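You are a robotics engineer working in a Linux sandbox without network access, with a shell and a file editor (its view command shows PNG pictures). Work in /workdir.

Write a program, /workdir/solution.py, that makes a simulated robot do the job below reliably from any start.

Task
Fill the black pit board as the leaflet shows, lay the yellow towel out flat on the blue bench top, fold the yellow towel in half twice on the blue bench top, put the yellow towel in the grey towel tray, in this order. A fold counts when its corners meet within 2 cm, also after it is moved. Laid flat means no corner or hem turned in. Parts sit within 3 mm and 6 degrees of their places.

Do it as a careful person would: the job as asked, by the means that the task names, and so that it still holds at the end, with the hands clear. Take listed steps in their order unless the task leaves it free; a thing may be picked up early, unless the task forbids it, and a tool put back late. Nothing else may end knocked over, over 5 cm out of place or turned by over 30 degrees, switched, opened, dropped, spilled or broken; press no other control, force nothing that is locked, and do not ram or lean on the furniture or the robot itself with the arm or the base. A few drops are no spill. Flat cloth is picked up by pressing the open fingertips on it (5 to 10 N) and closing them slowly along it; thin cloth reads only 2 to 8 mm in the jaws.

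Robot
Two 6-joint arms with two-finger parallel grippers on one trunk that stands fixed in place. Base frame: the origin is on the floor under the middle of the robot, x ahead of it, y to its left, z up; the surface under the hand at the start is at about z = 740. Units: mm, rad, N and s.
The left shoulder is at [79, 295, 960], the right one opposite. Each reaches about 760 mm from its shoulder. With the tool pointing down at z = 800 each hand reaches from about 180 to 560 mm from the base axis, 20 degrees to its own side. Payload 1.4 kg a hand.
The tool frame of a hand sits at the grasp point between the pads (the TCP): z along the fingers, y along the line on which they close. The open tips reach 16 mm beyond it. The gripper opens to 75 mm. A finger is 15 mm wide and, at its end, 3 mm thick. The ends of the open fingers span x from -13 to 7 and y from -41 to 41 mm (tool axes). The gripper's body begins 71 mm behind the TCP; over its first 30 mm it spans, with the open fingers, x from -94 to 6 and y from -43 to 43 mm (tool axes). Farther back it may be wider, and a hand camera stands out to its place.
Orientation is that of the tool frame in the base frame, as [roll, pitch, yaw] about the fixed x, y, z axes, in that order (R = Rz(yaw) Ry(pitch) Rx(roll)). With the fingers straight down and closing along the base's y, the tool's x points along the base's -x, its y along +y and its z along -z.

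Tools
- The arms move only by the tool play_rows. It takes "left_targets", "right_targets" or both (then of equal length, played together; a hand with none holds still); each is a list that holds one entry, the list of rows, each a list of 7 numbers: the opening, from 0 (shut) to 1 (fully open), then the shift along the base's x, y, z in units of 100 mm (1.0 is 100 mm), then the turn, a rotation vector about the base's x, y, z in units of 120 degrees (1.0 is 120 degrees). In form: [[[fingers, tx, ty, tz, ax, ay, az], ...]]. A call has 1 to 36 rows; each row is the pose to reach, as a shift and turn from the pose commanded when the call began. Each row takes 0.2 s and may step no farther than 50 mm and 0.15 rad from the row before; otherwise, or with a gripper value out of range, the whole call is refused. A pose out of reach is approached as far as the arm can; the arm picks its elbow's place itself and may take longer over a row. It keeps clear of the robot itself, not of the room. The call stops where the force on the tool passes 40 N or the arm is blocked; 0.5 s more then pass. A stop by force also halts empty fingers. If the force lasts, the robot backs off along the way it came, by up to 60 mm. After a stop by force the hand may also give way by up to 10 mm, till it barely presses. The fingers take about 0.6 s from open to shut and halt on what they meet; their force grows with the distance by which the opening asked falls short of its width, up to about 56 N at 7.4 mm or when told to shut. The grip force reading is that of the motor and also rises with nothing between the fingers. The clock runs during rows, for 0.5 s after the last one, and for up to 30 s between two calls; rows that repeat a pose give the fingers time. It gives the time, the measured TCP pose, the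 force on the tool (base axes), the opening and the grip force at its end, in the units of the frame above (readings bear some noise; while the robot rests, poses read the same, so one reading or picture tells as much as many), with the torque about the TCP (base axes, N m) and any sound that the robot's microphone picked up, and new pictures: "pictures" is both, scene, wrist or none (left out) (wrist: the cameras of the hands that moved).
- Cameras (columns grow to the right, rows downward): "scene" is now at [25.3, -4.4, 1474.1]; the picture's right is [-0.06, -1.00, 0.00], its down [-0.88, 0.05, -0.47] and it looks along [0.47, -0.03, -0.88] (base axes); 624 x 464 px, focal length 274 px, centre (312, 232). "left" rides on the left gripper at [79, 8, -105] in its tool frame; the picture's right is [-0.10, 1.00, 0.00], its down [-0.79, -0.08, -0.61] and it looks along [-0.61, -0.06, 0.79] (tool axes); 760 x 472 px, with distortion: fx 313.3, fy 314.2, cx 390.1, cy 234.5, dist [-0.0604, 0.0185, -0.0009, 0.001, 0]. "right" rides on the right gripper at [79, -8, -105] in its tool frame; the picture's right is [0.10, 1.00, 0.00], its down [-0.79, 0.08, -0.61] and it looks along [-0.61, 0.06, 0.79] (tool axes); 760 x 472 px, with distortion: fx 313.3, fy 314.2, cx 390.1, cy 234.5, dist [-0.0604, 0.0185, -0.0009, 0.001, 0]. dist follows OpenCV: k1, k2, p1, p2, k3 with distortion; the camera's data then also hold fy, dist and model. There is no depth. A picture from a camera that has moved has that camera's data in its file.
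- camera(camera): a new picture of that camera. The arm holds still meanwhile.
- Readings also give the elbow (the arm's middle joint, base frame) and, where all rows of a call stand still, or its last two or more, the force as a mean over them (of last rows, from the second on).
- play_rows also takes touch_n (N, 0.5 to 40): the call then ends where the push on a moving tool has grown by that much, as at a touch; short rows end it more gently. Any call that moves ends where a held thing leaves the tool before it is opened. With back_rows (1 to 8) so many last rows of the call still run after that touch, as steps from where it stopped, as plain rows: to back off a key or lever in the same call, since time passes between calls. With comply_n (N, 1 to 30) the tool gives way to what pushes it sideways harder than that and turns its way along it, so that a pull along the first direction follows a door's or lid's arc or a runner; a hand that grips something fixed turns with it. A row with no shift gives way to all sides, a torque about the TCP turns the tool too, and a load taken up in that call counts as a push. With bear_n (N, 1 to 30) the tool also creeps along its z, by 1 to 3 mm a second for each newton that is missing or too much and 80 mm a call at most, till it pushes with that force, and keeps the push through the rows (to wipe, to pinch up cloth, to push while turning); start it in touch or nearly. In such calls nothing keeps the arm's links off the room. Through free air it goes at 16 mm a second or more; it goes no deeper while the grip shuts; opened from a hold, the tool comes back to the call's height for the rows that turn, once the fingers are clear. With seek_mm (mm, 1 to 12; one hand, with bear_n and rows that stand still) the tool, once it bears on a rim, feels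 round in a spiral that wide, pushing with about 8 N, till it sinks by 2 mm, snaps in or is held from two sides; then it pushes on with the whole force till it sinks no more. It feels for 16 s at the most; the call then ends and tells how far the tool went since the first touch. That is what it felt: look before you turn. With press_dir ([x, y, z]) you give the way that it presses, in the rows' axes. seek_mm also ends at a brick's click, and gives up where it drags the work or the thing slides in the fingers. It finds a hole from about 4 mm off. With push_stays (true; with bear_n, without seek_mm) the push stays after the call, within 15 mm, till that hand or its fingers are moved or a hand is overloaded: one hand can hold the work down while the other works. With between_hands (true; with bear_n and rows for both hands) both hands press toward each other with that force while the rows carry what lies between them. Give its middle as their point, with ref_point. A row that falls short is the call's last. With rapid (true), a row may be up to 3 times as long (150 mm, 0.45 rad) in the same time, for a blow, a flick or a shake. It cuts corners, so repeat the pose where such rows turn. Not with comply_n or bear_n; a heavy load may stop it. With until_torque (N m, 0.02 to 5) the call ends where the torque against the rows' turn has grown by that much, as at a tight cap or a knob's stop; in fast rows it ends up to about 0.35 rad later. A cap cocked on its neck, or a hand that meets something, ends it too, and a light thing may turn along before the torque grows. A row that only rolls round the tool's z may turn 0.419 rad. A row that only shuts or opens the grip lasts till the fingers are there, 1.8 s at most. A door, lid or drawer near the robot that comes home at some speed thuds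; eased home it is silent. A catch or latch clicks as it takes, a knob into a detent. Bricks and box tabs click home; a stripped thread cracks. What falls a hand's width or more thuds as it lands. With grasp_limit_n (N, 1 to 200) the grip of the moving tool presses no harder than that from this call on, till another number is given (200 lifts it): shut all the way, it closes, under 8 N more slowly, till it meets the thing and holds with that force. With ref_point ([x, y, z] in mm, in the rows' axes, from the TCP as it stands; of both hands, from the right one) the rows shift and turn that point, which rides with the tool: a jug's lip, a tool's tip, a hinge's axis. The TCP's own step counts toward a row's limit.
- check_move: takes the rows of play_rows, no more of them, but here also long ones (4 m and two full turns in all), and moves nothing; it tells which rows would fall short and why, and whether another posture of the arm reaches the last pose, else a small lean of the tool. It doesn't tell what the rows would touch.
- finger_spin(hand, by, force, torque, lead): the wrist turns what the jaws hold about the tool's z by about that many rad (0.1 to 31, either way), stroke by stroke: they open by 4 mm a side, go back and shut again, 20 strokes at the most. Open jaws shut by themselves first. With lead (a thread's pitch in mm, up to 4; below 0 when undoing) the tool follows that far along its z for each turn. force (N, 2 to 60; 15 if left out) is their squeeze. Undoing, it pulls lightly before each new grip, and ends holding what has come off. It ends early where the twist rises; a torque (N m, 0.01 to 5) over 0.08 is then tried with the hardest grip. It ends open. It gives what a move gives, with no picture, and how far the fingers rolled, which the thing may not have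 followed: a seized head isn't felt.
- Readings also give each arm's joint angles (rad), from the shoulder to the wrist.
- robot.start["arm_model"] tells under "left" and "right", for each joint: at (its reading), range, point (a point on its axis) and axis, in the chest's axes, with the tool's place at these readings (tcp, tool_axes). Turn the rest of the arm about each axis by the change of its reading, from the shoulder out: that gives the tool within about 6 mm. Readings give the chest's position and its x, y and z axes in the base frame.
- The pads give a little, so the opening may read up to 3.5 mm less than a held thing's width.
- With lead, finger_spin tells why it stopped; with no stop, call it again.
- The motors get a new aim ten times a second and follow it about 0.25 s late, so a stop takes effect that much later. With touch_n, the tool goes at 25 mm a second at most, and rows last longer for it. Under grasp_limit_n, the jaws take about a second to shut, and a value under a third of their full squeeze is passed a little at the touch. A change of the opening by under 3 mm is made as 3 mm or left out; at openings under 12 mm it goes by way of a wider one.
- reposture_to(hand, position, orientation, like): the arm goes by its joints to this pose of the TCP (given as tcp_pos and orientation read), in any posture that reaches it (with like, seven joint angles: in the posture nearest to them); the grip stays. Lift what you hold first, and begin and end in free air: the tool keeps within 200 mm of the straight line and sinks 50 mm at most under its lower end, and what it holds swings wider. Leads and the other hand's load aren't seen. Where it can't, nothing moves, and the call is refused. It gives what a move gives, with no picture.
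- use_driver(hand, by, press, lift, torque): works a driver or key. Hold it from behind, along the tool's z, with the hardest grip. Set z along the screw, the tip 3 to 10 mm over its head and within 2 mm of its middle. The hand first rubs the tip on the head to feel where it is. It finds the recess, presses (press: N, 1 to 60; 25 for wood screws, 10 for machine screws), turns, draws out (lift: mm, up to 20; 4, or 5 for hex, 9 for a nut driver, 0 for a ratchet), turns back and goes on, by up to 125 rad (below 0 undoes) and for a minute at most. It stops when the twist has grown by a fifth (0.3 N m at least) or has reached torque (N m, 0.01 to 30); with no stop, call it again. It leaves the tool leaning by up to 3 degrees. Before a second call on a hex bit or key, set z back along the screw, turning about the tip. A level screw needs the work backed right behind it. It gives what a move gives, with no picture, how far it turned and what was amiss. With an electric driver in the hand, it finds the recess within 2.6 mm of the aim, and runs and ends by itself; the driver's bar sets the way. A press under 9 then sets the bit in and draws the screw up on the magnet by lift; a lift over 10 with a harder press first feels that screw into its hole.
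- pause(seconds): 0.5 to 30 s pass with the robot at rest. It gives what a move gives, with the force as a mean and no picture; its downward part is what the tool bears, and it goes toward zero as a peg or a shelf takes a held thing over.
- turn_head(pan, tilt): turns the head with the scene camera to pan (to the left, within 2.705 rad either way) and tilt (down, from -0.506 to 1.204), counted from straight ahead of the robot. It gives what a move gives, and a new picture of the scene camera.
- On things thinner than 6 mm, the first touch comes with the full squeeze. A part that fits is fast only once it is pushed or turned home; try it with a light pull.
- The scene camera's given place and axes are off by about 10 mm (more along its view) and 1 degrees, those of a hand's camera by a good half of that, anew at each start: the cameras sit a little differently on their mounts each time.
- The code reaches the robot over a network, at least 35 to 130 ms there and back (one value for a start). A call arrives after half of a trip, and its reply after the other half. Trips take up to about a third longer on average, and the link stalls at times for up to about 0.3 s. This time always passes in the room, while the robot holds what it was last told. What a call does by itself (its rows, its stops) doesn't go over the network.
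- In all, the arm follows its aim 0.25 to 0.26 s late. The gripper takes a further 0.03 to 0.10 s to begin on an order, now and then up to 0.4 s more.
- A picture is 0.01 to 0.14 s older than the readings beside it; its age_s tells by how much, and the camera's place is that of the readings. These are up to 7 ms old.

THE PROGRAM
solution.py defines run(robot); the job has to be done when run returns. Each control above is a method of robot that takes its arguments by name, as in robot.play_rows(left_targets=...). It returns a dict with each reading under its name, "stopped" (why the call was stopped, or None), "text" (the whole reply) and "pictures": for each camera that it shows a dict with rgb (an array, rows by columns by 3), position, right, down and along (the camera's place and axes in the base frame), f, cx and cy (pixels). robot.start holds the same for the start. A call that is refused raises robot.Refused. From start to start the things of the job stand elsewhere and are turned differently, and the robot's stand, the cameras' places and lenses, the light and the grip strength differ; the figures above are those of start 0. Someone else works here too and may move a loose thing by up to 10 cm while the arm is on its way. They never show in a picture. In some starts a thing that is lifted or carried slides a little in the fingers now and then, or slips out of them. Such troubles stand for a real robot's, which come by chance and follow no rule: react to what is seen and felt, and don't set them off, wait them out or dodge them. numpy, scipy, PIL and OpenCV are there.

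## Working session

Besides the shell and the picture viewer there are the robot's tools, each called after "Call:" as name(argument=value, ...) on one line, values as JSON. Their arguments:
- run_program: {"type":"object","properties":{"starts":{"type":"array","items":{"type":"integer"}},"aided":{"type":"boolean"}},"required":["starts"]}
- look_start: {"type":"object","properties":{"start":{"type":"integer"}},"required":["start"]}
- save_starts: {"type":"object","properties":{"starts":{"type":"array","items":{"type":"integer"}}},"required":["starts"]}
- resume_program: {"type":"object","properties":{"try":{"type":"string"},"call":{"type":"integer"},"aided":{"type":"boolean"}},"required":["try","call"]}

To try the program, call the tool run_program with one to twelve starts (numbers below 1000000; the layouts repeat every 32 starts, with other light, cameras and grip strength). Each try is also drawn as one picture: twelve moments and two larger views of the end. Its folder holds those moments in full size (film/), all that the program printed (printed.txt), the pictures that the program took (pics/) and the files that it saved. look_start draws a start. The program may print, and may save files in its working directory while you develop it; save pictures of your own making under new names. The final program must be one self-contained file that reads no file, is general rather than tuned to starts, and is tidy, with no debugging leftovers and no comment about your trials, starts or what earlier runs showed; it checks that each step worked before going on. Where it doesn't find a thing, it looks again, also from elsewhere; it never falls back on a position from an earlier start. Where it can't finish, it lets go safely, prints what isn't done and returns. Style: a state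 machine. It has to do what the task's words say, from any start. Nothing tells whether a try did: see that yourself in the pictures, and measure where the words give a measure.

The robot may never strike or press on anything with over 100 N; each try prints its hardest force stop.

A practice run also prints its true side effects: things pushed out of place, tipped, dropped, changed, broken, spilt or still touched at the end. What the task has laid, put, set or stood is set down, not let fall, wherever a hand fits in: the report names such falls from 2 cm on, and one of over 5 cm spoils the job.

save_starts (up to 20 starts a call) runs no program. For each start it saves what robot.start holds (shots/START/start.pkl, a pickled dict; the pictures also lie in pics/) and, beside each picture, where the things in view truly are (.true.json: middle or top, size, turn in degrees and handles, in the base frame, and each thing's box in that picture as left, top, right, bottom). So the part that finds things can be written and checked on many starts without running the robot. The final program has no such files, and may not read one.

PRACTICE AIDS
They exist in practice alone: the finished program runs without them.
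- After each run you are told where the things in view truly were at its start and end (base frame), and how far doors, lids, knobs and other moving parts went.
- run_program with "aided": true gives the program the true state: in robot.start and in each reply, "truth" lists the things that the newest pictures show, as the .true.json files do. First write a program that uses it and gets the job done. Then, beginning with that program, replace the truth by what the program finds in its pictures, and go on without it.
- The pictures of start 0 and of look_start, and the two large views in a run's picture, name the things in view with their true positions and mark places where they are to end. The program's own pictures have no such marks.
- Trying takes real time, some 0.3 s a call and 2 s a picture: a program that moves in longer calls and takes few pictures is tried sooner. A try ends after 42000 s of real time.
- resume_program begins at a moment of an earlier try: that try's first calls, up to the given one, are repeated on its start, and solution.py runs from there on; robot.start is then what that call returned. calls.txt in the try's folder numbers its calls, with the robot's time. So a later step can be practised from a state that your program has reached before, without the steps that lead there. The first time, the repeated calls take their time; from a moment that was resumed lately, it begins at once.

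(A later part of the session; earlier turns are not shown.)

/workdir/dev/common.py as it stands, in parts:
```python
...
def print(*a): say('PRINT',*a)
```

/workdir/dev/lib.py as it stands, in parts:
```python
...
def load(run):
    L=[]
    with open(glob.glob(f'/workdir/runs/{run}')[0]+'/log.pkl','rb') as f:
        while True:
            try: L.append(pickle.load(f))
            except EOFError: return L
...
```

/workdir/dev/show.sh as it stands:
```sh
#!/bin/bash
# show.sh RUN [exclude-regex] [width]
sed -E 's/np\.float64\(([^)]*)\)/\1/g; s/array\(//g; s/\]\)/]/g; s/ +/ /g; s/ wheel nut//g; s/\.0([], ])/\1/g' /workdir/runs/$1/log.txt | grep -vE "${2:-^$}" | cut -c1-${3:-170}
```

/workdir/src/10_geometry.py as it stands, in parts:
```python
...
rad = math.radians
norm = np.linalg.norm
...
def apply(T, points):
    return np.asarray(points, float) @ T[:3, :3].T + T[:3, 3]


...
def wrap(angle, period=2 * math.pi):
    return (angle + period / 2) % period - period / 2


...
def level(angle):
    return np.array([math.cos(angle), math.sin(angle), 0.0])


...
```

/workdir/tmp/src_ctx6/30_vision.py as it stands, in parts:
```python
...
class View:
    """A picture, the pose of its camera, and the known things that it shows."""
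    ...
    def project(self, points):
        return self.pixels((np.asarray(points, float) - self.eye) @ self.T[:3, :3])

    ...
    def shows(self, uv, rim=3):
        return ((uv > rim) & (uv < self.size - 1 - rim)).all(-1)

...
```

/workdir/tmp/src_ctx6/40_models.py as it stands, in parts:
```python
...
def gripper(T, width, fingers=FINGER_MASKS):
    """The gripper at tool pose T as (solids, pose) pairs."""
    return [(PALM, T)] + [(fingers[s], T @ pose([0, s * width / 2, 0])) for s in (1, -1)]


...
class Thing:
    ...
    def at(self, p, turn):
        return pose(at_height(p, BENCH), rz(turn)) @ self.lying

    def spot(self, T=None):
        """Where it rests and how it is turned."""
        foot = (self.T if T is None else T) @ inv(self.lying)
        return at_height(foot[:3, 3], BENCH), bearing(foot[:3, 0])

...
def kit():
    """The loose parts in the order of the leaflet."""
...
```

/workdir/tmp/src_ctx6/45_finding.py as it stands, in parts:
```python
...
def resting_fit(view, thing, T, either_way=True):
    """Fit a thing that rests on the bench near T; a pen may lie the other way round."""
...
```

View /workdir/tmp/a.png

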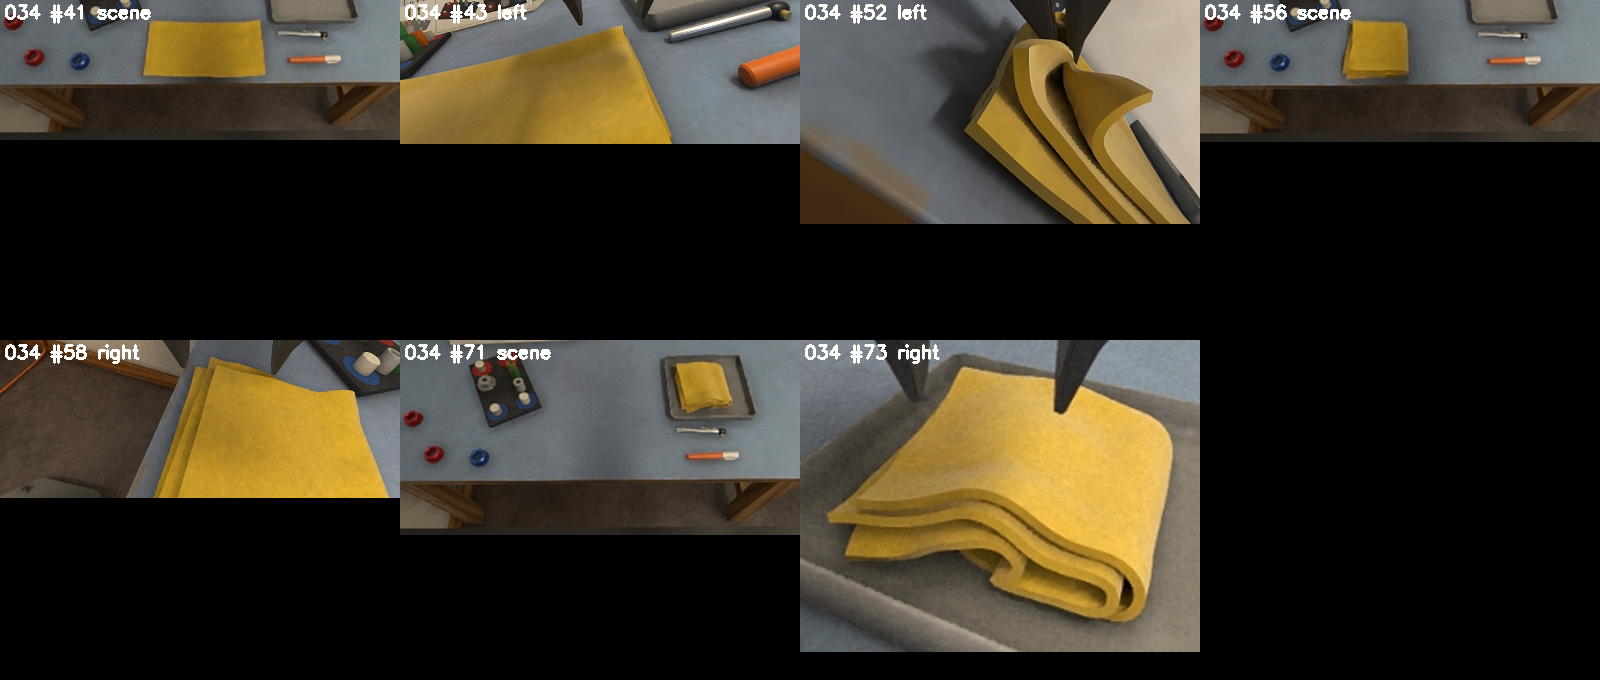

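```bash
cd /workdir; for r in 031_start1 032_start1; do dev/show.sh $r 'inspect|sight|lower|pick|seat|\^|File|at_home|displ|letgo' 250; echo; done; ls runs | tail -22 | tr '\n' ' '
```

```text
1085 239.2 #24 >fold area 0.970 sides [285 291 296 294] flaw 7 q01 [[314,185],[319,-100]] | open 0.98 [[603,196,6],[310,188,5],[314,-101,4],[607,-101,4]]
1205 261.6 #33 pinch ([('l', [459, 139], '-88/15/0', '-88/15/0', 3.6, [-1., -1., 17.]), ('r', [466, -50], '90/15/0', '90/15/0', 3.8, [-2., 1., 13.])], '[[589, 197, 8], [331, 191, 5], [334, -103, 5], [597, -96, 4]]')
1291 268.8 #34 carry ([('l', [482, 140, 18], [-1., -1., 6.], 3.6), ('r', [486, -50, 18], [-1., 0., 6.], 3.8)], 'pairs [372, 194, 3]+[-18, -1, 4] [367, -79, 3]+[-15, -20, 0] [352, -99, 3]+[15, 20, 0]')
1346 277.1 #39 >fold_again area 0.520 sides [295 153 292 158] flaw 7 q01 [[351,195],[351,-100]] | open 0.51 pairs [371,194,3]+[-18,-1,4] [367,-79,3]+[-16,-20,0] [351,-99,3]+[16,20,0]
1363 283.8 #41 pinch TROUBLE the towel is not where it was seen
1363 283.8 #41 Traceback (most recent call last):
 exec(compile(open('/workdir/dev/variant.py').read(),'variant','exec'),G)
 s()
 self.stroker.stroke(self.folder.second_fold(strip, self.way), END)
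 paths = self.pinch(route.paths, manner, 150)
 try: r=f(self,*a,**k)
 self.approach({arm: path[0] for arm, path in paths.items()}, manner, reach)
 raise Trouble("the towel is not where it was seen")
<run_path>.Trouble: the towel is not where it was seen


 102 240.9 #28 >fold area 0.970 sides [285 291 296 294] flaw 7 q01 [[314,185],[319,-100]] | open 0.98 [[603,196,6],[310,188,5],[314,-101,4],[607,-101,4]]
 213 259.1 #37 pinch ([('l', [457, 160], '-88/15/0', '-88/15/0', 3.8, [-2., -1., 19.]), ('r', [464, -71], '90/15/0', '90/15/0', 3.6, [-3., 1., 18.])], '[[581, 196, 9], [330, 192, 6], [332, -105, 5], [593, -99, 4]]')
 310 266.3 #38 carry ([('l', [482, 161, 18], [ 2., -0., 5.], 3.8), ('r', [486, -71, 18], [0., 1., 5.], 3.6)], 'pairs [373, 194, 3]+[-15, 0, 4] [378, -103, 3]+[-23, 0, 3]')
 361 274.4 #43 >fold_again area 0.522 sides [298 156 296 153] flaw 9 q01 [[354,194],[349,-104]] | open 0.50 pairs [373,194,3]+[-15,0,4] [378,-103,3]+[-24,0,3]
 462 289.8 #51 pinch ([('l', [432, -90], '-1/42/9', '-1/42/-55', 6.8, [1., 2., 9.])], 'pairs [370, 182, 3]+[-15, 0, 5] [386, -95, 17]+[-24, -5, 7]')
 523 295.6 #52 carry ([('l', [435, 170, 24], [-0., -1., 4.], 5.9)], 'at [370, 182, 3] rel [[-15, 0, 4], [-4, 14, 34], [16, -15, 41]] GAP 51 flat 35')
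 559 303.7 #57 >lay_out area 0.314 sides [166 167 160 173] flaw 12 q01 [[356,213],[350,46]] | open 0.27 at [365,183,3] rel [[-4,28,2],[-16,-1,4],[10,10,18]] GAP 32 flat 31
 560 303.7 #57 make_room ([465., 50.], 0, [0., 0.])
 691 330.4 #68 pinch TROUBLE a pinch has not taken the layers it should
 691 330.4 #68 Traceback (most recent call last):
 exec(compile(open('/workdir/dev/variant.py').read(),'variant','exec'),G)
 s()
 elif not self.spreader.spread(place):
 paths = self.stroker.pinch(route.paths, CORNER)
 try: r=f(self,*a,**k)
 raise Trouble("a pinch has not taken the layers it should")
<run_path>.Trouble: a pinch has not taken the layers it should


015_start219 016_start1 016_start33 016_start65 017_start1 018_start1 019_start1 020_start1 021_start1 022_start1 023_start1 024_start1 025_start1 026_start1 027_start1 028_start1 029_start1 030_start1 031_start1 032_start1 033_start1 034_start1 
```

```bash
cd /workdir; cat src/30_vision.py; sed -n '/^class Thing/,$p' src/40_models.py; cat dev/lib.py | head -60
```

```text
# ---------------------------------------------------------------- pictures and outline fitting


def tone(rgb):
    """Brightness and two colour ratios on a log scale, so that contrasts outlast the light."""
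    log = np.log(np.asarray(rgb, np.float32) + 10)
    return np.stack([0.6 * log.mean(-1), log[..., 0] - log[..., 1], log[..., 2] - log[..., 1]], -1)


class Solid:
    """A convex piece of a thing. With no colour it only hides what lies behind it; a shiny one has vague rims."""

    def __init__(self, points, colour=None, traced=True, shiny=False):
        points = np.array(points, float)
        hull = ConvexHull(points)
        self.points = points[hull.vertices]
        self.planes = np.unique(hull.equations.round(5), axis=0)
        self.low, self.high = self.points.min(0), self.points.max(0)
        self.centre = (self.low + self.high) / 2
        self.radius = norm(self.points - self.centre, axis=1).max()
        self.tone = np.full(3, np.nan) if colour is None else tone(colour)
        self.traced, self.shiny = traced and colour is not None, shiny

    def depth(self, origin, rays):
        """How far each unit ray runs till it meets the piece."""
        depth = np.full(len(rays), np.inf)
        middle = self.centre - origin
        near = np.flatnonzero(middle @ middle - (rays @ middle) ** 2 < self.radius**2)
        if len(near):
            slope = rays[near] @ self.planes[:, :3].T
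            reach = -(self.planes[:, :3] @ origin + self.planes[:, 3]) / np.where(slope == 0, 1e-12, slope)
            enter = np.where(slope < 0, reach, -np.inf).max(1)
            leave = np.where(slope >= 0, reach, np.inf).min(1)
            depth[near] = np.where((enter < leave) & (leave > 0), enter, np.inf)
        return depth


def rings(profile, sides, at=(0, 0), turn=0.0):
    a = turn + np.arange(sides) * 2 * math.pi / sides
    return np.vstack([np.c_[at[0] + r * np.cos(a), at[1] + r * np.sin(a), np.full(sides, z)] for r, z in profile])


def turned(profile, colour, at=(0, 0), sides=36, traced=True):
    """An upright round piece from (radius, height) pairs."""
    return Solid(rings(profile, sides, at), colour, traced)


def block(xs, ys, zs, colour=None, traced=True):
    return Solid(list(itertools.product(xs, ys, zs)), colour, traced)


def moved(solid, T):
    result = copy.copy(solid)
    result.points, result.centre = apply(T, solid.points), apply(T, solid.centre)
    result.low, result.high = result.points.min(0), result.points.max(0)
    result.planes = solid.planes @ inv(T)
    return result


def first_hit(things, origin, rays):
    """Distance to, identity of and tone of what each ray meets among (solids, pose) pairs."""
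    depth = np.full(len(rays), np.inf)
    which = np.zeros(len(rays), np.int64)
    tones = np.full((len(rays), 3), np.nan)
    for solids, T in things:
        start, along = (origin - T[:3, 3]) @ T[:3, :3], rays @ T[:3, :3]
        for solid in solids:
            d = solid.depth(start, along)
            nearer = d < depth
            depth[nearer], which[nearer], tones[nearer] = d[nearer], id(solid), solid.tone
    return depth, which, tones


class View:
    """A picture, the pose of its camera, and the known things that it shows."""

    def __init__(self, picture, T, things=()):
        self.rgb = picture["rgb"].astype(np.float32)
        self.tones = tone(cv2.GaussianBlur(self.rgb, (0, 0), 0.7))
        self.size = np.array(self.rgb.shape[1::-1])
        self.focal = np.array([picture["f"], picture.get("fy", picture["f"])])
        self.centre = np.array([picture["cx"], picture["cy"]]) - 0.5
        self.dist = np.array(picture.get("dist", np.zeros(5)), float)
        self.T = T
        self.things = list(things)

    @property
    def eye(self):
        return self.T[:3, 3]

    def among(self, things):
        """The same view with more known things in it."""
        view = copy.copy(self)
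        view.things = self.things + list(things)
        return view

    def pixels(self, local):
        """Pixels of points given in the camera's axes."""
        xy = local[..., :2] / np.maximum(local[..., 2:], 1e-3)
        x, y = xy[..., 0], xy[..., 1]
        r2 = np.minimum(x * x + y * y, 3.0)
        k1, k2, p1, p2, k3 = self.dist
        bend = 1 + r2 * (k1 + r2 * (k2 + r2 * k3))
        u = x * bend + 2 * p1 * x * y + p2 * (r2 + 2 * x * x)
        v = y * bend + 2 * p2 * x * y + p1 * (r2 + 2 * y * y)
        return np.stack([u, v], -1) * self.focal + self.centre

    def project(self, points):
        return self.pixels((np.asarray(points, float) - self.eye) @ self.T[:3, :3])

    def rays(self, uv):
        flat = ((np.asarray(uv, float) - self.centre) / self.focal).reshape(-1, 1, 2)
        xy = cv2.undistortPoints(flat, np.eye(3), self.dist).reshape(-1, 2)
        return (unit(np.c_[xy, np.ones(len(xy))]) @ self.T[:3, :3].T).reshape(np.shape(uv)[:-1] + (3,))

    def on_plane(self, uv, z):
        rays = self.rays(uv)
        return self.eye + rays * (z - self.eye[2]) / np.minimum(rays[..., 2:], -1e-3)

    def shows(self, uv, rim=3):
        return ((uv > rim) & (uv < self.size - 1 - rim)).all(-1)

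    def sample(self, image, uv):
        return cv2.remap(image, uv.astype(np.float32), None, cv2.INTER_LINEAR, borderMode=cv2.BORDER_REPLICATE)


class Outline:
    """Points on the visible rims of a thing, with their normals and the contrast expected there."""

    def __init__(self, view, solids, T, spacing=3.5, behind=None, clear=2.0):
        to_camera = inv(view.T) @ T
        points, outward, owner = [np.zeros((0, 3))], [np.zeros((0, 2))], [np.zeros(0, np.int64)]
        for solid in solids:
            local = apply(to_camera, solid.points)
            if not solid.traced or local[:, 2].min() < 8:
                continue
            flat = local[:, :2] / local[:, 2:] * view.focal[0]
            ring = cv2.convexHull(flat.astype(np.float32), returnPoints=False).ravel()
            ring = np.r_[ring, ring[0]]
            steps = np.diff(flat[ring], axis=0)
            run = np.r_[0, np.cumsum(norm(steps, axis=1))]
            s = np.arange(spacing / 2, run[-1], max(spacing, run[-1] / 300))
            k = np.searchsorted(run, s, "right") - 1
            share = ((s - run[k]) / (run[k + 1] - run[k]))[:, None]
            points.append(solid.points[ring[k]] * (1 - share) + solid.points[ring[k + 1]] * share)
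            outward.append(unit(steps[k])[:, ::-1] * [1, -1])
            owner.append(np.full(len(s), id(solid)))
        points, outward, owner = np.vstack(points), np.vstack(outward), np.concatenate(owner)
        local = apply(to_camera, points)
        shown = view.shows(view.pixels(local), 5)
        points, outward, owner, local = points[shown], outward[shown], owner[shown], local[shown]
        aside = np.c_[outward, np.zeros(len(local))] * local[:, 2:] / view.focal[0]
        rays = unit(np.vstack([local - aside, local + aside, local + clear * aside])) @ view.T[:3, :3].T
        depth, which, tones = first_hit(view.things + [(solids, T)], view.eye, rays)
        if behind is not None:
            tones[np.isinf(depth)] = tone(behind)
        inner, outer, beyond = tones.reshape(3, -1, 3)
        good = (which[: len(owner)] == owner) & (norm(inner - outer, axis=1) > 0.1) & ~np.isnan(beyond[:, 0])
        good &= depth.reshape(3, -1)[1] > norm(local, axis=1) - 6
        self.points, self.owner, self.contrast = points[good], owner[good], (inner - outer)[good]
        self.uv = view.pixels(local[good])
        along = view.pixels((local + aside[:, [1, 0, 2]] * [1, -1, 0])[good]) - self.uv
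        self.normal = unit(along)[:, ::-1] * [-1, 1]
        self.shiny = np.isin(self.owner, [id(solid) for solid in solids if solid.shiny])
        self.contrast[self.shiny & (abs(self.contrast[:, 0]) < 0.35), 0] = 0
        self.vagueness = np.where(self.shiny, np.maximum(1.5, 1.1 * view.focal[0] / local[good, 2]), 1.0)

    def search(self, view, reach):
        """For each point, how far along its normal the expected contrast lies, and how clear it is."""
        if not len(self.uv):
            return np.zeros(0), np.zeros(0)
        s = np.arange(-reach - 3, reach + 3.01, 0.5)
        line = self.uv[:, None] + s[:, None] * self.normal[:, None]
        size = norm(self.contrast, axis=1) + 1e-6
        profile = np.einsum("nsc,nc->ns", view.sample(view.tones, line), self.contrast / size[:, None])
        drop = (profile[:, :-6] - profile[:, 6:]) / (np.minimum(size, 0.7) / self.vagueness).clip(0.1)[:, None]
        peak = (drop[:, 3:-3] >= drop[:, 2:-4]) & (drop[:, 3:-3] > drop[:, 4:-2])
        strength = np.tanh(2.5 * drop[:, 3:-3]) * peak
        best = (strength * np.exp(-0.5 * (s[6:-6] / reach) ** 2)).argmax(1)
        found, clarity = s[6:-6][best], strength[np.arange(len(best)), best]
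        fine = np.arange(-3, 3.01, 0.5)
        for _ in range(2):
            rgb = view.sample(view.rgb, self.uv[:, None] + (found[:, None] + fine)[..., None] * self.normal[:, None])
            slope = np.einsum("nsc,nc->ns", -np.diff(rgb, axis=1), unit(rgb[:, 2] - rgb[:, -3]))
            weight = np.maximum(slope, 0) ** 2 * np.exp(-0.5 * ((fine[1:] - 0.25) / 2) ** 2) + 1e-9
            found = found + ~self.shiny * (weight @ (fine[1:] - 0.25)) / weight.sum(1)
        return found, np.where(clarity > 0.3, clarity, 0)


def slopes(view, blur):
    """Half-size maps of the tones' slopes along columns and rows, with their size evened out."""
    small = cv2.GaussianBlur(cv2.pyrDown(view.tones), (0, 0), 0.7)
    both = np.dstack([cv2.Sobel(small, -1, 1, 0), cv2.Sobel(small, -1, 0, 1)]) / 8
    both /= norm(both, axis=2, keepdims=True) + 0.04
    return cv2.GaussianBlur(both, (0, 0), blur)


def slide(view, solids, guesses, reach, behind=None, blur=1.0):
    """Slide the outline of each guessed pose over the picture; (score, pose) pairs, the best first."""
    r = int(reach / 2) + 1
    padded = np.pad(slopes(view, blur), ((r, r), (r, r), (0, 0)))
    grid = np.mgrid[-r : r + 1, -r : r + 1]
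    fade = 1 - 0.15 * (grid**2).sum(0) / r**2
    results = []
    for T in guesses:
        outline = Outline(view, solids, T, 3.0, behind)
        if len(outline.uv) < 12:
            continue
        score = np.zeros((2 * r + 1, 2 * r + 1), np.float32)
        wanted = -(outline.normal[:, :, None] * unit(outline.contrast)[:, None]).reshape(-1, 6).astype(np.float32)
        picks = np.unique(np.linspace(0, len(wanted) - 1, 220).astype(int))
        for (u, v), w in zip((outline.uv[picks] / 2).round().astype(int), wanted[picks]):
            score += padded[v : v + 2 * r + 1, u : u + 2 * r + 1] @ w
        v, u = np.unravel_index((score * fade).argmax(), score.shape)
        middle = apply(T, outline.points.mean(0))
        before, after = unit(middle - view.eye), view.rays(view.project(middle) + 2.0 * np.array([u - r, v - r]))
        swing = pose(view.eye) @ pose(R=rotm(np.cross(before, after))) @ pose(-view.eye)
        results.append((score[v, u] * fade[v, u] / (len(picks) + 10), swing @ T))
    return sorted(results, key=lambda result: -result[0])


class Fit:
    """The pose of a thing that best explains its outlines in some views.

    The prior is a pose and the spread, in its own axes, of three shifts (mm) and turns (degrees).
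    """

    def __init__(self, views, solids, T, spread, prior=None, reaches=(8, 5, 3, 2, 2), behind=None):
        prior = T if prior is None else prior
        stiffness = np.diag(1 / (np.array(spread) * [1, 1, 1, rad(1), rad(1), rad(1)]) ** 2)
        self.T, self.share, self.count, self.cov, self.edges = T, 0.0, 0, inv(stiffness), []
        for reach in reaches:
            self.edges = []
            for view in views:
                outline = Outline(view, solids, self.T, behind=behind)
                found, clarity = outline.search(view, reach)
                self.edges.append((view, outline, outline.uv + found[:, None] * outline.normal, clarity))
            clarity = np.concatenate([edge[3] for edge in self.edges])
            if (clarity > 0).sum() < 8:
                self.share = 0.0
                return
            for _ in range(3):
                miss = self.misses(self.T)
                steps = np.diag([0.01, 0.01, 0.01, 1e-4, 1e-4, 1e-4])
                J = np.array([(self.misses(nudged(self.T, d)) - miss) / d.sum() for d in steps]).T
                weight = clarity / (1 + (miss / (0.3 * reach)) ** 2) ** 2
                information = (J.T * weight) @ J + stiffness
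                pull = J.T @ (weight * miss) - stiffness @ offset(self.T, prior)
                self.T = nudged(self.T, -np.linalg.solve(information, pull))
            agree = (abs(self.misses(self.T)) < 1.2) & (clarity > 0)
            self.share, self.count, self.cov = agree.mean(), int(agree.sum()), inv(information)

    def misses(self, T):
        misses = [(v.project(apply(T, o.points)) - uv) * o.normal / o.vagueness[:, None] for v, o, uv, _ in self.edges]
        return np.vstack(misses).sum(1)


class Thing:
    """A rigid thing, and its pose once it has been seen.

    At rest it has the pose `lying` on the bench, turned any way; it looks the same after a turn by `period`.
    """

    def __init__(self, name, solids, period=360, lying=pose()):
        self.name, self.solids, self.period, self.lying = name, solids, rad(period), lying
        self.T = None
        points = apply(lying, np.vstack([solid.points for solid in solids]))
        self.radius, self.height = norm(points[:, :2], axis=1).max(), points[:, 2].max()

    def at(self, p, turn):
        return pose(at_height(p, BENCH), rz(turn)) @ self.lying

    def spot(self, T=None):
        """Where it rests and how it is turned."""
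        foot = (self.T if T is None else T) @ inv(self.lying)
        return at_height(foot[:3, 3], BENCH), bearing(foot[:3, 0])

    def middle(self, T=None):
        return apply((self.T if T is None else T) @ inv(self.lying), [0, 0, self.height / 2])


class Ring(Thing):
    """A nut or the socket: it goes over a peg and is held from above, clear of its flange."""

    def __init__(self, name, solids, period, width, flange, pegs, peg_top):
        super().__init__(name, solids, period)
        self.width, self.flange, self.depth, self.clear = width, flange, peg_top - PLATE, 50
        self.seats, self.seat = [np.array([x, y, PLATE]) for x, y in pegs], None
        centres = rings([(self.radius - 10, 10), (width / 2 - 8, self.height - 10)], 8)
        self.balls = np.c_[centres, np.full(16, 10)]


class Pen(Thing):
    """A tool that stands in a tube; its z runs from its lower to its upper end, past two places to hold it."""

    def __init__(self, name, solids, width, grips, tube):
        self.length = max(solid.high[2] for solid in solids)
        super().__init__(name, solids, 360, pose([-self.length / 2, 0, width / 2], ry(rad(90))))
        self.width, self.grips, self.depth = width, grips, TUBE_TOP - PLATE
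        self.clear = self.length - grips[1] + 22
        self.seats, self.seat = [np.array([tube, 42, PLATE])], None
        self.balls = np.array([[0, 0, z, width / 2] for z in np.linspace(width / 2, self.length - 6, 12)])


def kit():
    """The loose parts in the order of the leaflet."""
    nuts = [
        Ring(f"{name} wheel nut", nut_solids(colour), 60, 36, 5, [(x, -40), (x, 40)], PEG_TOP)
        for name, colour, x in (("red", RED, -84), ("blue", BLUE, 84))
        for _ in range(2)
    ]
    return nuts + [
        Ring("socket", socket_solids(), 90, 32, 27.3, [(0, -38)], WIDE_PEG_TOP),
        Pen("valve tool", valve_tool_solids(), 13, (14, 51), 0),
        Pen("paint marker", marker_solids(), 15, (28, 72), -38),
        Pen("pressure tester", tester_solids(), 12, (28, 68), 38),
    ]
import glob, pickle, json, time, os, sys
for _f in sorted(glob.glob('/workdir/src/[0-9]*.py')):
    exec(compile(open(_f).read(), _f, 'exec'))
np.set_printoptions(precision=2, suppress=True, linewidth=170)
def given(pic): return pose(pic['position'], Rotation.from_matrix(np.array([pic['right'],pic['down'],pic['along']]).T).as_matrix())
def read_pose(d,h): return pose(d[h+'_tcp_pos'],Rotation.from_euler('xyz',d[h+'_orientation']).as_matrix())
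def draw(view, fits, scale=2, crop=True):
    im=cv2.resize(view.rgb[...,::-1].astype(np.uint8),None,fx=scale,fy=scale,interpolation=cv2.INTER_CUBIC); allp=[]
    for f in fits:
        for v,o,uv,cl in f.edges:
            if v is not view: continue
            pr=v.project(apply(f.T,o.points)); ok=(abs(((pr-uv)*o.normal).sum(1))<1.2)&(cl>0); allp.append(pr)
            for p,k in zip(pr,ok): cv2.circle(im,tuple(np.round(((p+.5)*scale-.5)*4).astype(int).tolist()),4,(0,255,0) if k else (255,0,255),-1,cv2.LINE_AA,2)
    if crop and allp and len(np.vstack(allp)):
        a=np.vstack(allp);lo=np.maximum((a.min(0)-15)*scale,0).astype(int);hi=((a.max(0)+15)*scale).astype(int);im=im[lo[1]:hi[1],lo[0]:hi[0]]
    return im[::-1,::-1].copy() if view.size[0]==760 else im
def sheet(ims,out,cols,w,h):
    rows=-(-len(ims)//cols);M=np.zeros((rows*h,cols*w,3),np.uint8)
    for k,i in enumerate(ims):
        s=min(w/i.shape[1],h/i.shape[0]);i=cv2.resize(i,(max(1,int(i.shape[1]*s)),max(1,int(i.shape[0]*s))),interpolation=cv2.INTER_AREA if s<1 else cv2.INTER_CUBIC)
        M[k//cols*h:k//cols*h+i.shape[0],k%cols*w:k%cols*w+i.shape[1]]=i
    cv2.imwrite(out,M)
def hull_dist(view,solid_pts,T,uv_flat):
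    l=apply(inv(view.T)@T,solid_pts);f=l[:,:2]/l[:,2:]*view.focal[0]
    r=cv2.convexHull(f.astype(np.float32),returnPoints=False).ravel();a=f[r];n=unit(np.roll(a,-1,0)-a)[:,::-1]*[1,-1]
    return (uv_flat@n.T-(a*n).sum(1)).max(1)
def flat_of(view,uv):
    l=view.rays(uv)@view.T[:3,:3];return l[:,:2]/l[:,2:]*view.focal[0]
def finger_solids(w): return [Solid(p.points+[0,s*w/2,0],BLACK) for s in (1,-1) for p in FINGERS[s]]+PALM
def mount_of(h,pics):
    """camera pose in the tool frame from pictures of equal opening"""
    V=[View(p,CAMERA_MOUNT[h]) for p,w in pics];S=finger_solids(pics[0][1])
    G=[pose(-CAMERA_MOUNT[h][:3,2]*d) for d in range(-30,36,5)]
    T0=max((slide(v,S,G,50,behind=ANY_BACKDROP)[0] for v in V[:3]),key=lambda a:a[0])[1]
    f=Fit(V,S,pose(T0[:3,3]),[8,8,10,.3,.3,.3],prior=np.eye(4),reaches=(12,8,5,3,2),behind=ANY_BACKDROP)
    return inv(f.T)@CAMERA_MOUNT[h],f
def load(run):
    L=[]
    with open(glob.glob(f'/workdir/runs/{run}')[0]+'/log.pkl','rb') as f:
        while True:
            try: L.append(pickle.load(f))
            except EOFError: return L
def track(run,h,lo,hi):
    """integrated command vs reading"""
    L=load(run);s=int(run.split('start')[1])%32;C=None
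    for n,(c,k,r,st) in enumerate(L,1):
        if h+'_tcp_pos' not in r: continue
        rd=read_pose(r,h)
        if C is None: C=read_pose(pickle.load(open(f'/workdir/shots/{s}/start.pkl','rb')),h)
        rows=k.get(h+'_targets',[[]])[0];step=np.zeros(3)
        if rows: w=np.array(rows[-1]);step=w[1:4]*100;C=pose(C[:3,3]+step,rotm(w[4:]*rad(120))@C[:3,:3])
        if r.get('stopped'): C=rd
        if lo<=n<=hi: print(n,c[:4],len(rows),'t%.1f'%r['time'],'step',step.round(1),'read',rd[:3,3].round(1),'lag',(rd[:3,3]-C[:3,3]).round(1),'F',r[h+'_ft_force'],'w',r[h+'_gripper_width'],'STOP' if r.get('stopped') else '')
```

```bash
cd /workdir; ls runs | tr '\n' ' '; grep -n -A14 'def valve_tool_solids\|def marker_solids\|def tester_solids' src/40_models.py; python - <<'E'
exec(open('dev/lib.py').read())
L=load('016_start33');print(len(L))
for c,k,r,st in L:
    if c=='camera' and k['camera']!='scene':
        t=[x for x in r['truth'] if 'valve' in x['name']]
        if t: print(t[0]);break
E
```

```text
002_start1 004_start1 005_start17 005_start2 005_start26 006_start0 007_start0 007_start1 007_start10 007_start13 007_start17 007_start20 007_start26 007_start29 007_start30 007_start6 007_start7 007_start9 008_start1 008_start2 008_start30 009_start1 009_start2 010_start1 010_start10 010_start33 010_start43 011_start1 011_start129 011_start161 011_start193 011_start225 011_start33 011_start65 011_start97 012_start10 013_start36 013_start43 013_start59 013_start69 013_start74 014_start100 014_start101 014_start106 014_start107 014_start112 014_start123 015_start132 015_start139 015_start153 015_start170 015_start186 015_start209 015_start219 016_start1 016_start33 016_start65 017_start1 018_start1 019_start1 020_start1 021_start1 022_start1 023_start1 024_start1 025_start1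 026_start1 027_start1 028_start1 029_start1 030_start1 031_start1 032_start1 033_start1 034_start1 62:def marker_solids():
63-    barrel = turned([(6.4, 0), (7.4, 1.5), (7.4, 88.3)], ORANGE, sides=24)
64-    return [barrel, turned([(7.9, 88.3), (7.9, 124), (6.4, 126)], WHITE, sides=24)]
65-
66-
67:def valve_tool_solids():
68-    handle = turned([(5.2, 0), (6.7, 2), (6.7, 59), (4.7, 62)], GREEN, sides=24)
69-    return [handle, turned([(1.8, 62), (1.8, 90)], STEEL, sides=12)]
70-
71-
72:def tester_solids():
73-    head = turned([(6.5, 107.7), (8.6, 114), (8.6, 121), (5, 126.5), (2, 128)], BLACK, sides=24)
74-    barrel = Solid(rings([(4.9, 0.5), (4.9, 107.7)], 24), CHROME, shiny=True)
75-    clip = Solid(block((-2, 2), (4, 8.5), (63, 101)).points, CHROME, shiny=True)
76-    nipple = moved(turned([(4, 7), (4, 15)], BRASS, sides=12), pose([0, 0, 117], rx(rad(90))))
77-    return [barrel, clip, nipple, head]
78-
79-
80-def tray_solids():
81-    def slab(bottom, top):
82-        return np.vstack([rings([(9, bottom), (9, top)], 16, (i * 104, j * 99)) for i in (-1, 1) for j in (-1, 1)])
83-
84-    return [Solid(slab(0, 24.5), MIRRORED, traced=False), Solid(slab(24.5, 25), TRAY_GREY)]
85-
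86-
119
{'name': 'green valve tool', 'centre': [347.0, -69.0, 746.0], 'size': [13.0, 13.0, 92.0], 'yaw': 160.0, 'tilt': 90, 'foot_top_z': [740.0, 753.0]}
```

```bash
cd /workdir; cat > tmp/pendir.py <<'E'
exec(open('dev/lib.py').read())
import sys
names={'valve tool':'green valve tool','paint marker':'orange paint marker','pressure tester':'tyre pressure tester'}
cases=[]
for run in sorted(os.listdir('runs')):
    if not '013'<=run[:3]<='016': continue
    for n,(c,k,r,st) in enumerate(load(run),1):
        if c!='camera' or k['camera']=='scene' or 'truth' not in r: continue
        h=k['camera'];a=st[h]
        for part in kit()[5:]:
            t=[x for x in r['truth'] if x['name']==names[part.name] and x.get('tilt',0)>80 and x['centre'][2]<750]
            if not t: continue
            v=View(r['pictures'][h],a['T']@a['mount'],gripper(a['T'],a['width']))
            p=np.array(t[0]['centre']);d=norm(p-v.eye);uv=v.project(p)
            if d>420 or not v.shows(uv,60) or n<32: continue
            cases.append((run,n,part.name,r['pictures'][h],a,t[0],d))
pickle.dump(cases,open('tmp/pencases.pkl','wb'));print(len(cases),collections.Counter(c[2] for c in cases))
E
python tmp/pendir.py; cat > tmp/pendir2.py <<'E'
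exec(open('dev/lib.py').read())
parts={p.name:p for p in kit()}
for run,n,name,pic,a,t,d in pickle.load(open('tmp/pencases.pkl','rb')):
    if name!='valve tool': continue
    part=parts[name];v=View(pic,a['T']@a['mount'],gripper(a['T'],a['width']))
    f=resting_fit(v,part,part.at(t['centre'],rad(t['yaw'])),False)
    handle=apply(f.T,[0,0,31]);turn=part.spot(f.T)[1]
    g=resting_fit(v,part,part.at(handle-14*level(turn),turn+math.pi),False)
    e=resting_fit(v,part,part.at(t['centre'],rad(t['yaw'])),True)
    print(run,n,int(d),'%.2f %d | %.2f %d'%(f.share,f.count,g.share,g.count),'either',int(math.degrees(wrap(part.spot(e.T)[1]-rad(t['yaw'])))))
E
python tmp/pendir2.py
```

```text
249 Counter({'pressure tester': 110, 'valve tool': 104, 'paint marker': 35})
014_start100 107 334 0.10 7 | 0.11 6 either 2
014_start100 109 345 0.20 6 | 0.00 0 either -172
014_start100 161 225 0.08 7 | 0.12 8 either -177
014_start100 163 165 0.09 12 | 0.08 11 either -177
014_start101 60 310 0.14 10 | 0.18 11 either -4
014_start101 129 377 0.24 9 | 0.27 8 either -1
014_start101 131 324 0.13 6 | 0.22 11 either -179
014_start101 154 369 0.08 6 | 0.19 13 either 6
014_start101 156 396 0.19 9 | 0.11 5 either 171
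014_start101 194 230 0.09 7 | 0.17 11 either 1
014_start101 196 157 0.09 12 | 0.14 19 either -1
014_start106 74 419 0.07 4 | 0.15 6 either -1
014_start106 99 362 0.08 5 | 0.14 8 either -178
014_start106 101 380 0.00 0 | 0.00 0 either 0
014_start106 130 412 0.12 6 | 0.00 6 either 1
014_start106 151 411 0.12 6 | 0.11 5 either 7
014_start106 170 412 0.13 6 | 0.00 6 either -4
014_start107 60 286 0.08 7 | 0.12 9 either 175
014_start107 89 347 0.12 8 | 0.12 8 either 4
014_start107 108 347 0.11 8 | 0.10 7 either -1
014_start107 127 347 0.11 8 | 0.11 8 either -1
014_start107 146 348 0.12 8 | 0.13 9 either 4
014_start112 126 407 0.00 0 | 0.00 0 either 0
014_start112 150 310 0.13 7 | 0.16 7 either 4
014_start112 152 265 0.15 10 | 0.16 9 either 12
014_start112 177 233 0.15 11 | 0.25 15 either -3
014_start112 179 154 0.15 17 | 0.19 22 either 0
015_start132 38 226 0.09 8 | 0.14 10 either -178
015_start132 40 151 0.08 12 | 0.09 13 either -172
015_start139 38 233 0.11 8 | 0.21 10 either -177
015_start139 40 196 0.08 8 | 0.08 7 either 1
015_start139 42 263 0.12 9 | 0.11 7 either -176
015_start139 44 360 0.00 5 | 0.00 5 either 4
015_start139 46 154 0.09 13 | 0.09 13 either -179
015_start153 40 231 0.08 7 | 0.15 10 either -174
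015_start153 42 165 0.09 12 | 0.10 13 either 4
015_start170 82 402 0.00 0 | 0.00 0 either 178
015_start170 84 366 0.00 0 | 0.00 0 either 0
015_start170 122 410 0.15 7 | 0.00 6 either 179
015_start170 141 412 0.18 8 | 0.00 5 either 3
015_start170 160 411 0.17 8 | 0.11 5 either -8
015_start186 137 307 0.07 5 | 0.08 5 either 173
015_start186 139 320 0.00 5 | 0.00 0 either 7
015_start209 65 405 0.00 0 | 0.00 0 either 0
015_start209 67 367 0.12 12 | 0.11 9 either 1
015_start209 115 326 0.11 8 | 0.13 8 either -7
015_start209 117 303 0.18 10 | 0.24 9 either -8
015_start209 143 373 0.00 0 | 0.00 0 either 171
015_start209 263 407 0.00 0 | 0.00 0 either -2
015_start209 349 325 0.11 10 | 0.09 7 either -175
015_start209 351 273 0.08 11 | 0.07 8 either -173
015_start219 56 292 0.19 14 | 0.21 17 either -178
015_start219 58 260 0.18 15 | 0.19 18 either 177
015_start219 152 279 0.26 11 | 0.26 14 either 2
015_start219 177 236 0.22 14 | 0.32 20 either -175
015_start219 179 162 0.20 20 | 0.24 24 either -177
015_start219 181 211 0.16 14 | 0.26 17 either -4
015_start219 183 165 0.19 19 | 0.28 28 either -176
015_start219 185 211 0.16 14 | 0.22 17 either -6
015_start219 187 165 0.23 23 | 0.26 26 either -176
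015_start219 189 211 0.19 17 | 0.22 17 either -6
015_start219 191 142 0.13 16 | 0.17 16 either 3
015_start219 193 232 0.16 12 | 0.24 13 either 176
015_start219 203 220 0.21 17 | 0.15 10 either -174
015_start219 205 138 0.14 18 | 0.16 15 either 175
015_start219 207 222 0.13 10 | 0.18 13 either 177
015_start219 209 398 0.27 14 | 0.33 15 either -177
015_start219 212 306 0.15 9 | 0.25 13 either 176
015_start219 215 142 0.14 17 | 0.24 31 either 173
015_start219 217 236 0.15 11 | 0.15 10 either -10
015_start219 219 403 0.23 11 | 0.19 9 either -176
015_start219 222 308 0.14 8 | 0.21 10 either 178
015_start219 225 144 0.13 16 | 0.18 17 either 177
015_start219 227 233 0.16 12 | 0.30 16 either 178
015_start219 229 162 0.22 22 | 0.26 26 either -177
015_start219 231 211 0.11 9 | 0.26 16 either 168
015_start219 241 218 0.15 13 | 0.13 8 either 173
015_start219 243 138 0.15 19 | 0.13 12 either 176
015_start219 245 228 0.20 15 | 0.28 16 either 175
015_start219 247 396 0.37 19 | 0.20 10 either 176
015_start219 250 306 0.12 7 | 0.16 8 either 179
015_start219 253 144 0.17 21 | 0.16 15 either 175
015_start219 255 235 0.17 12 | 0.33 16 either 173
015_start219 257 140 0.13 17 | 0.15 15 either 169
015_start219 259 229 0.18 14 | 0.25 14 either -9
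015_start219 261 143 0.15 18 | 0.21 27 either 176
015_start219 263 231 0.15 11 | 0.35 18 either 176
015_start219 273 217 0.19 16 | 0.20 11 either 178
015_start219 275 158 0.19 20 | 0.24 25 either -179
015_start219 277 207 0.18 16 | 0.20 16 either -4
015_start219 279 164 0.20 20 | 0.19 19 either -177
015_start219 281 213 0.13 11 | 0.20 16 either 168
015_start219 283 163 0.23 23 | 0.25 26 either -177
015_start219 285 211 0.10 8 | 0.32 18 either 167
015_start219 287 163 0.16 16 | 0.27 27 either -177
015_start219 289 213 0.13 11 | 0.11 9 either 170
016_start1 35 221 0.07 6 | 0.11 9 either -177
016_start1 37 142 0.08 13 | 0.08 14 either -4
016_start33 35 222 0.10 9 | 0.10 8 either 0
016_start33 37 171 0.08 10 | 0.09 11 either -172
016_start65 35 221 0.08 7 | 0.13 10 either -176
016_start65 37 197 0.00 3 | 0.11 10 either -176
016_start65 39 250 0.13 9 | 0.15 9 either 4
016_start65 41 148 0.08 12 | 0.10 16 either 0
```

```bash
cd /workdir; cat > tmp/pendir2.py <<'E'
exec(open('dev/lib.py').read())
parts={p.name:p for p in kit()};out=collections.defaultdict(list)
for run,n,name,pic,a,t,d in pickle.load(open('tmp/pencases.pkl','rb')):
    if name!='valve tool' or d>260 or (run=='015_start219' and n>200): continue
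    part=parts[name];v=View(pic,a['T']@a['mount'],gripper(a['T'],a['width']));y=rad(t['yaw']-90)
    f=resting_fit(v,part,part.at(t['centre'],y),False)
    handle=apply(f.T,[0,0,31]);turn=part.spot(f.T)[1]
    g=resting_fit(v,part,part.at(handle-14*level(turn),turn+math.pi),False)
    e=resting_fit(v,part,part.at(t['centre'],y),True)
    out[run[4:]].append('%d:%d %.2f/%d|%.2f/%d %d'%(n,d,f.share,f.count,g.share,g.count,math.degrees(wrap(part.spot(e.T)[1]-y))))
for k,v in out.items(): print(k,';  '.join(v[:5]))
E
python tmp/pendir2.py
```

```text
start100 161:225 0.53/44|0.66/63 -171;  163:165 0.73/69|0.81/100 -172
start101 194:230 0.67/56|0.75/69 -172;  196:157 0.68/68|0.87/107 -171
start112 177:233 0.55/41|0.73/63 -172;  179:154 0.71/73|0.90/103 -172
start132 38:226 0.59/50|0.60/58 -171;  40:151 0.76/83|0.79/95 -171
start139 38:233 0.66/51|0.74/64 -169;  40:196 0.71/24|0.80/43 -178;  46:154 0.65/67|0.81/99 -177
start153 40:231 0.68/57|0.78/73 -171;  42:165 0.72/68|0.90/109 -171
start219 177:236 0.50/36|0.55/32 -1;  179:162 0.29/29|0.26/31 0;  181:211 0.29/26|0.36/34 -179;  183:165 0.31/31|0.26/30 0;  185:211 0.33/31|0.37/35 -179
start1 35:221 0.64/53|0.78/76 -172;  37:142 0.68/73|0.85/103 -172
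start33 35:222 0.59/47|0.68/65 -172;  37:171 0.74/61|0.87/92 -172
start65 35:221 0.70/57|0.72/70 -172;  37:197 0.40/16|0.89/47 -179;  39:250 0.70/42|0.75/53 -178;  41:148 0.59/63|0.93/100 179
```

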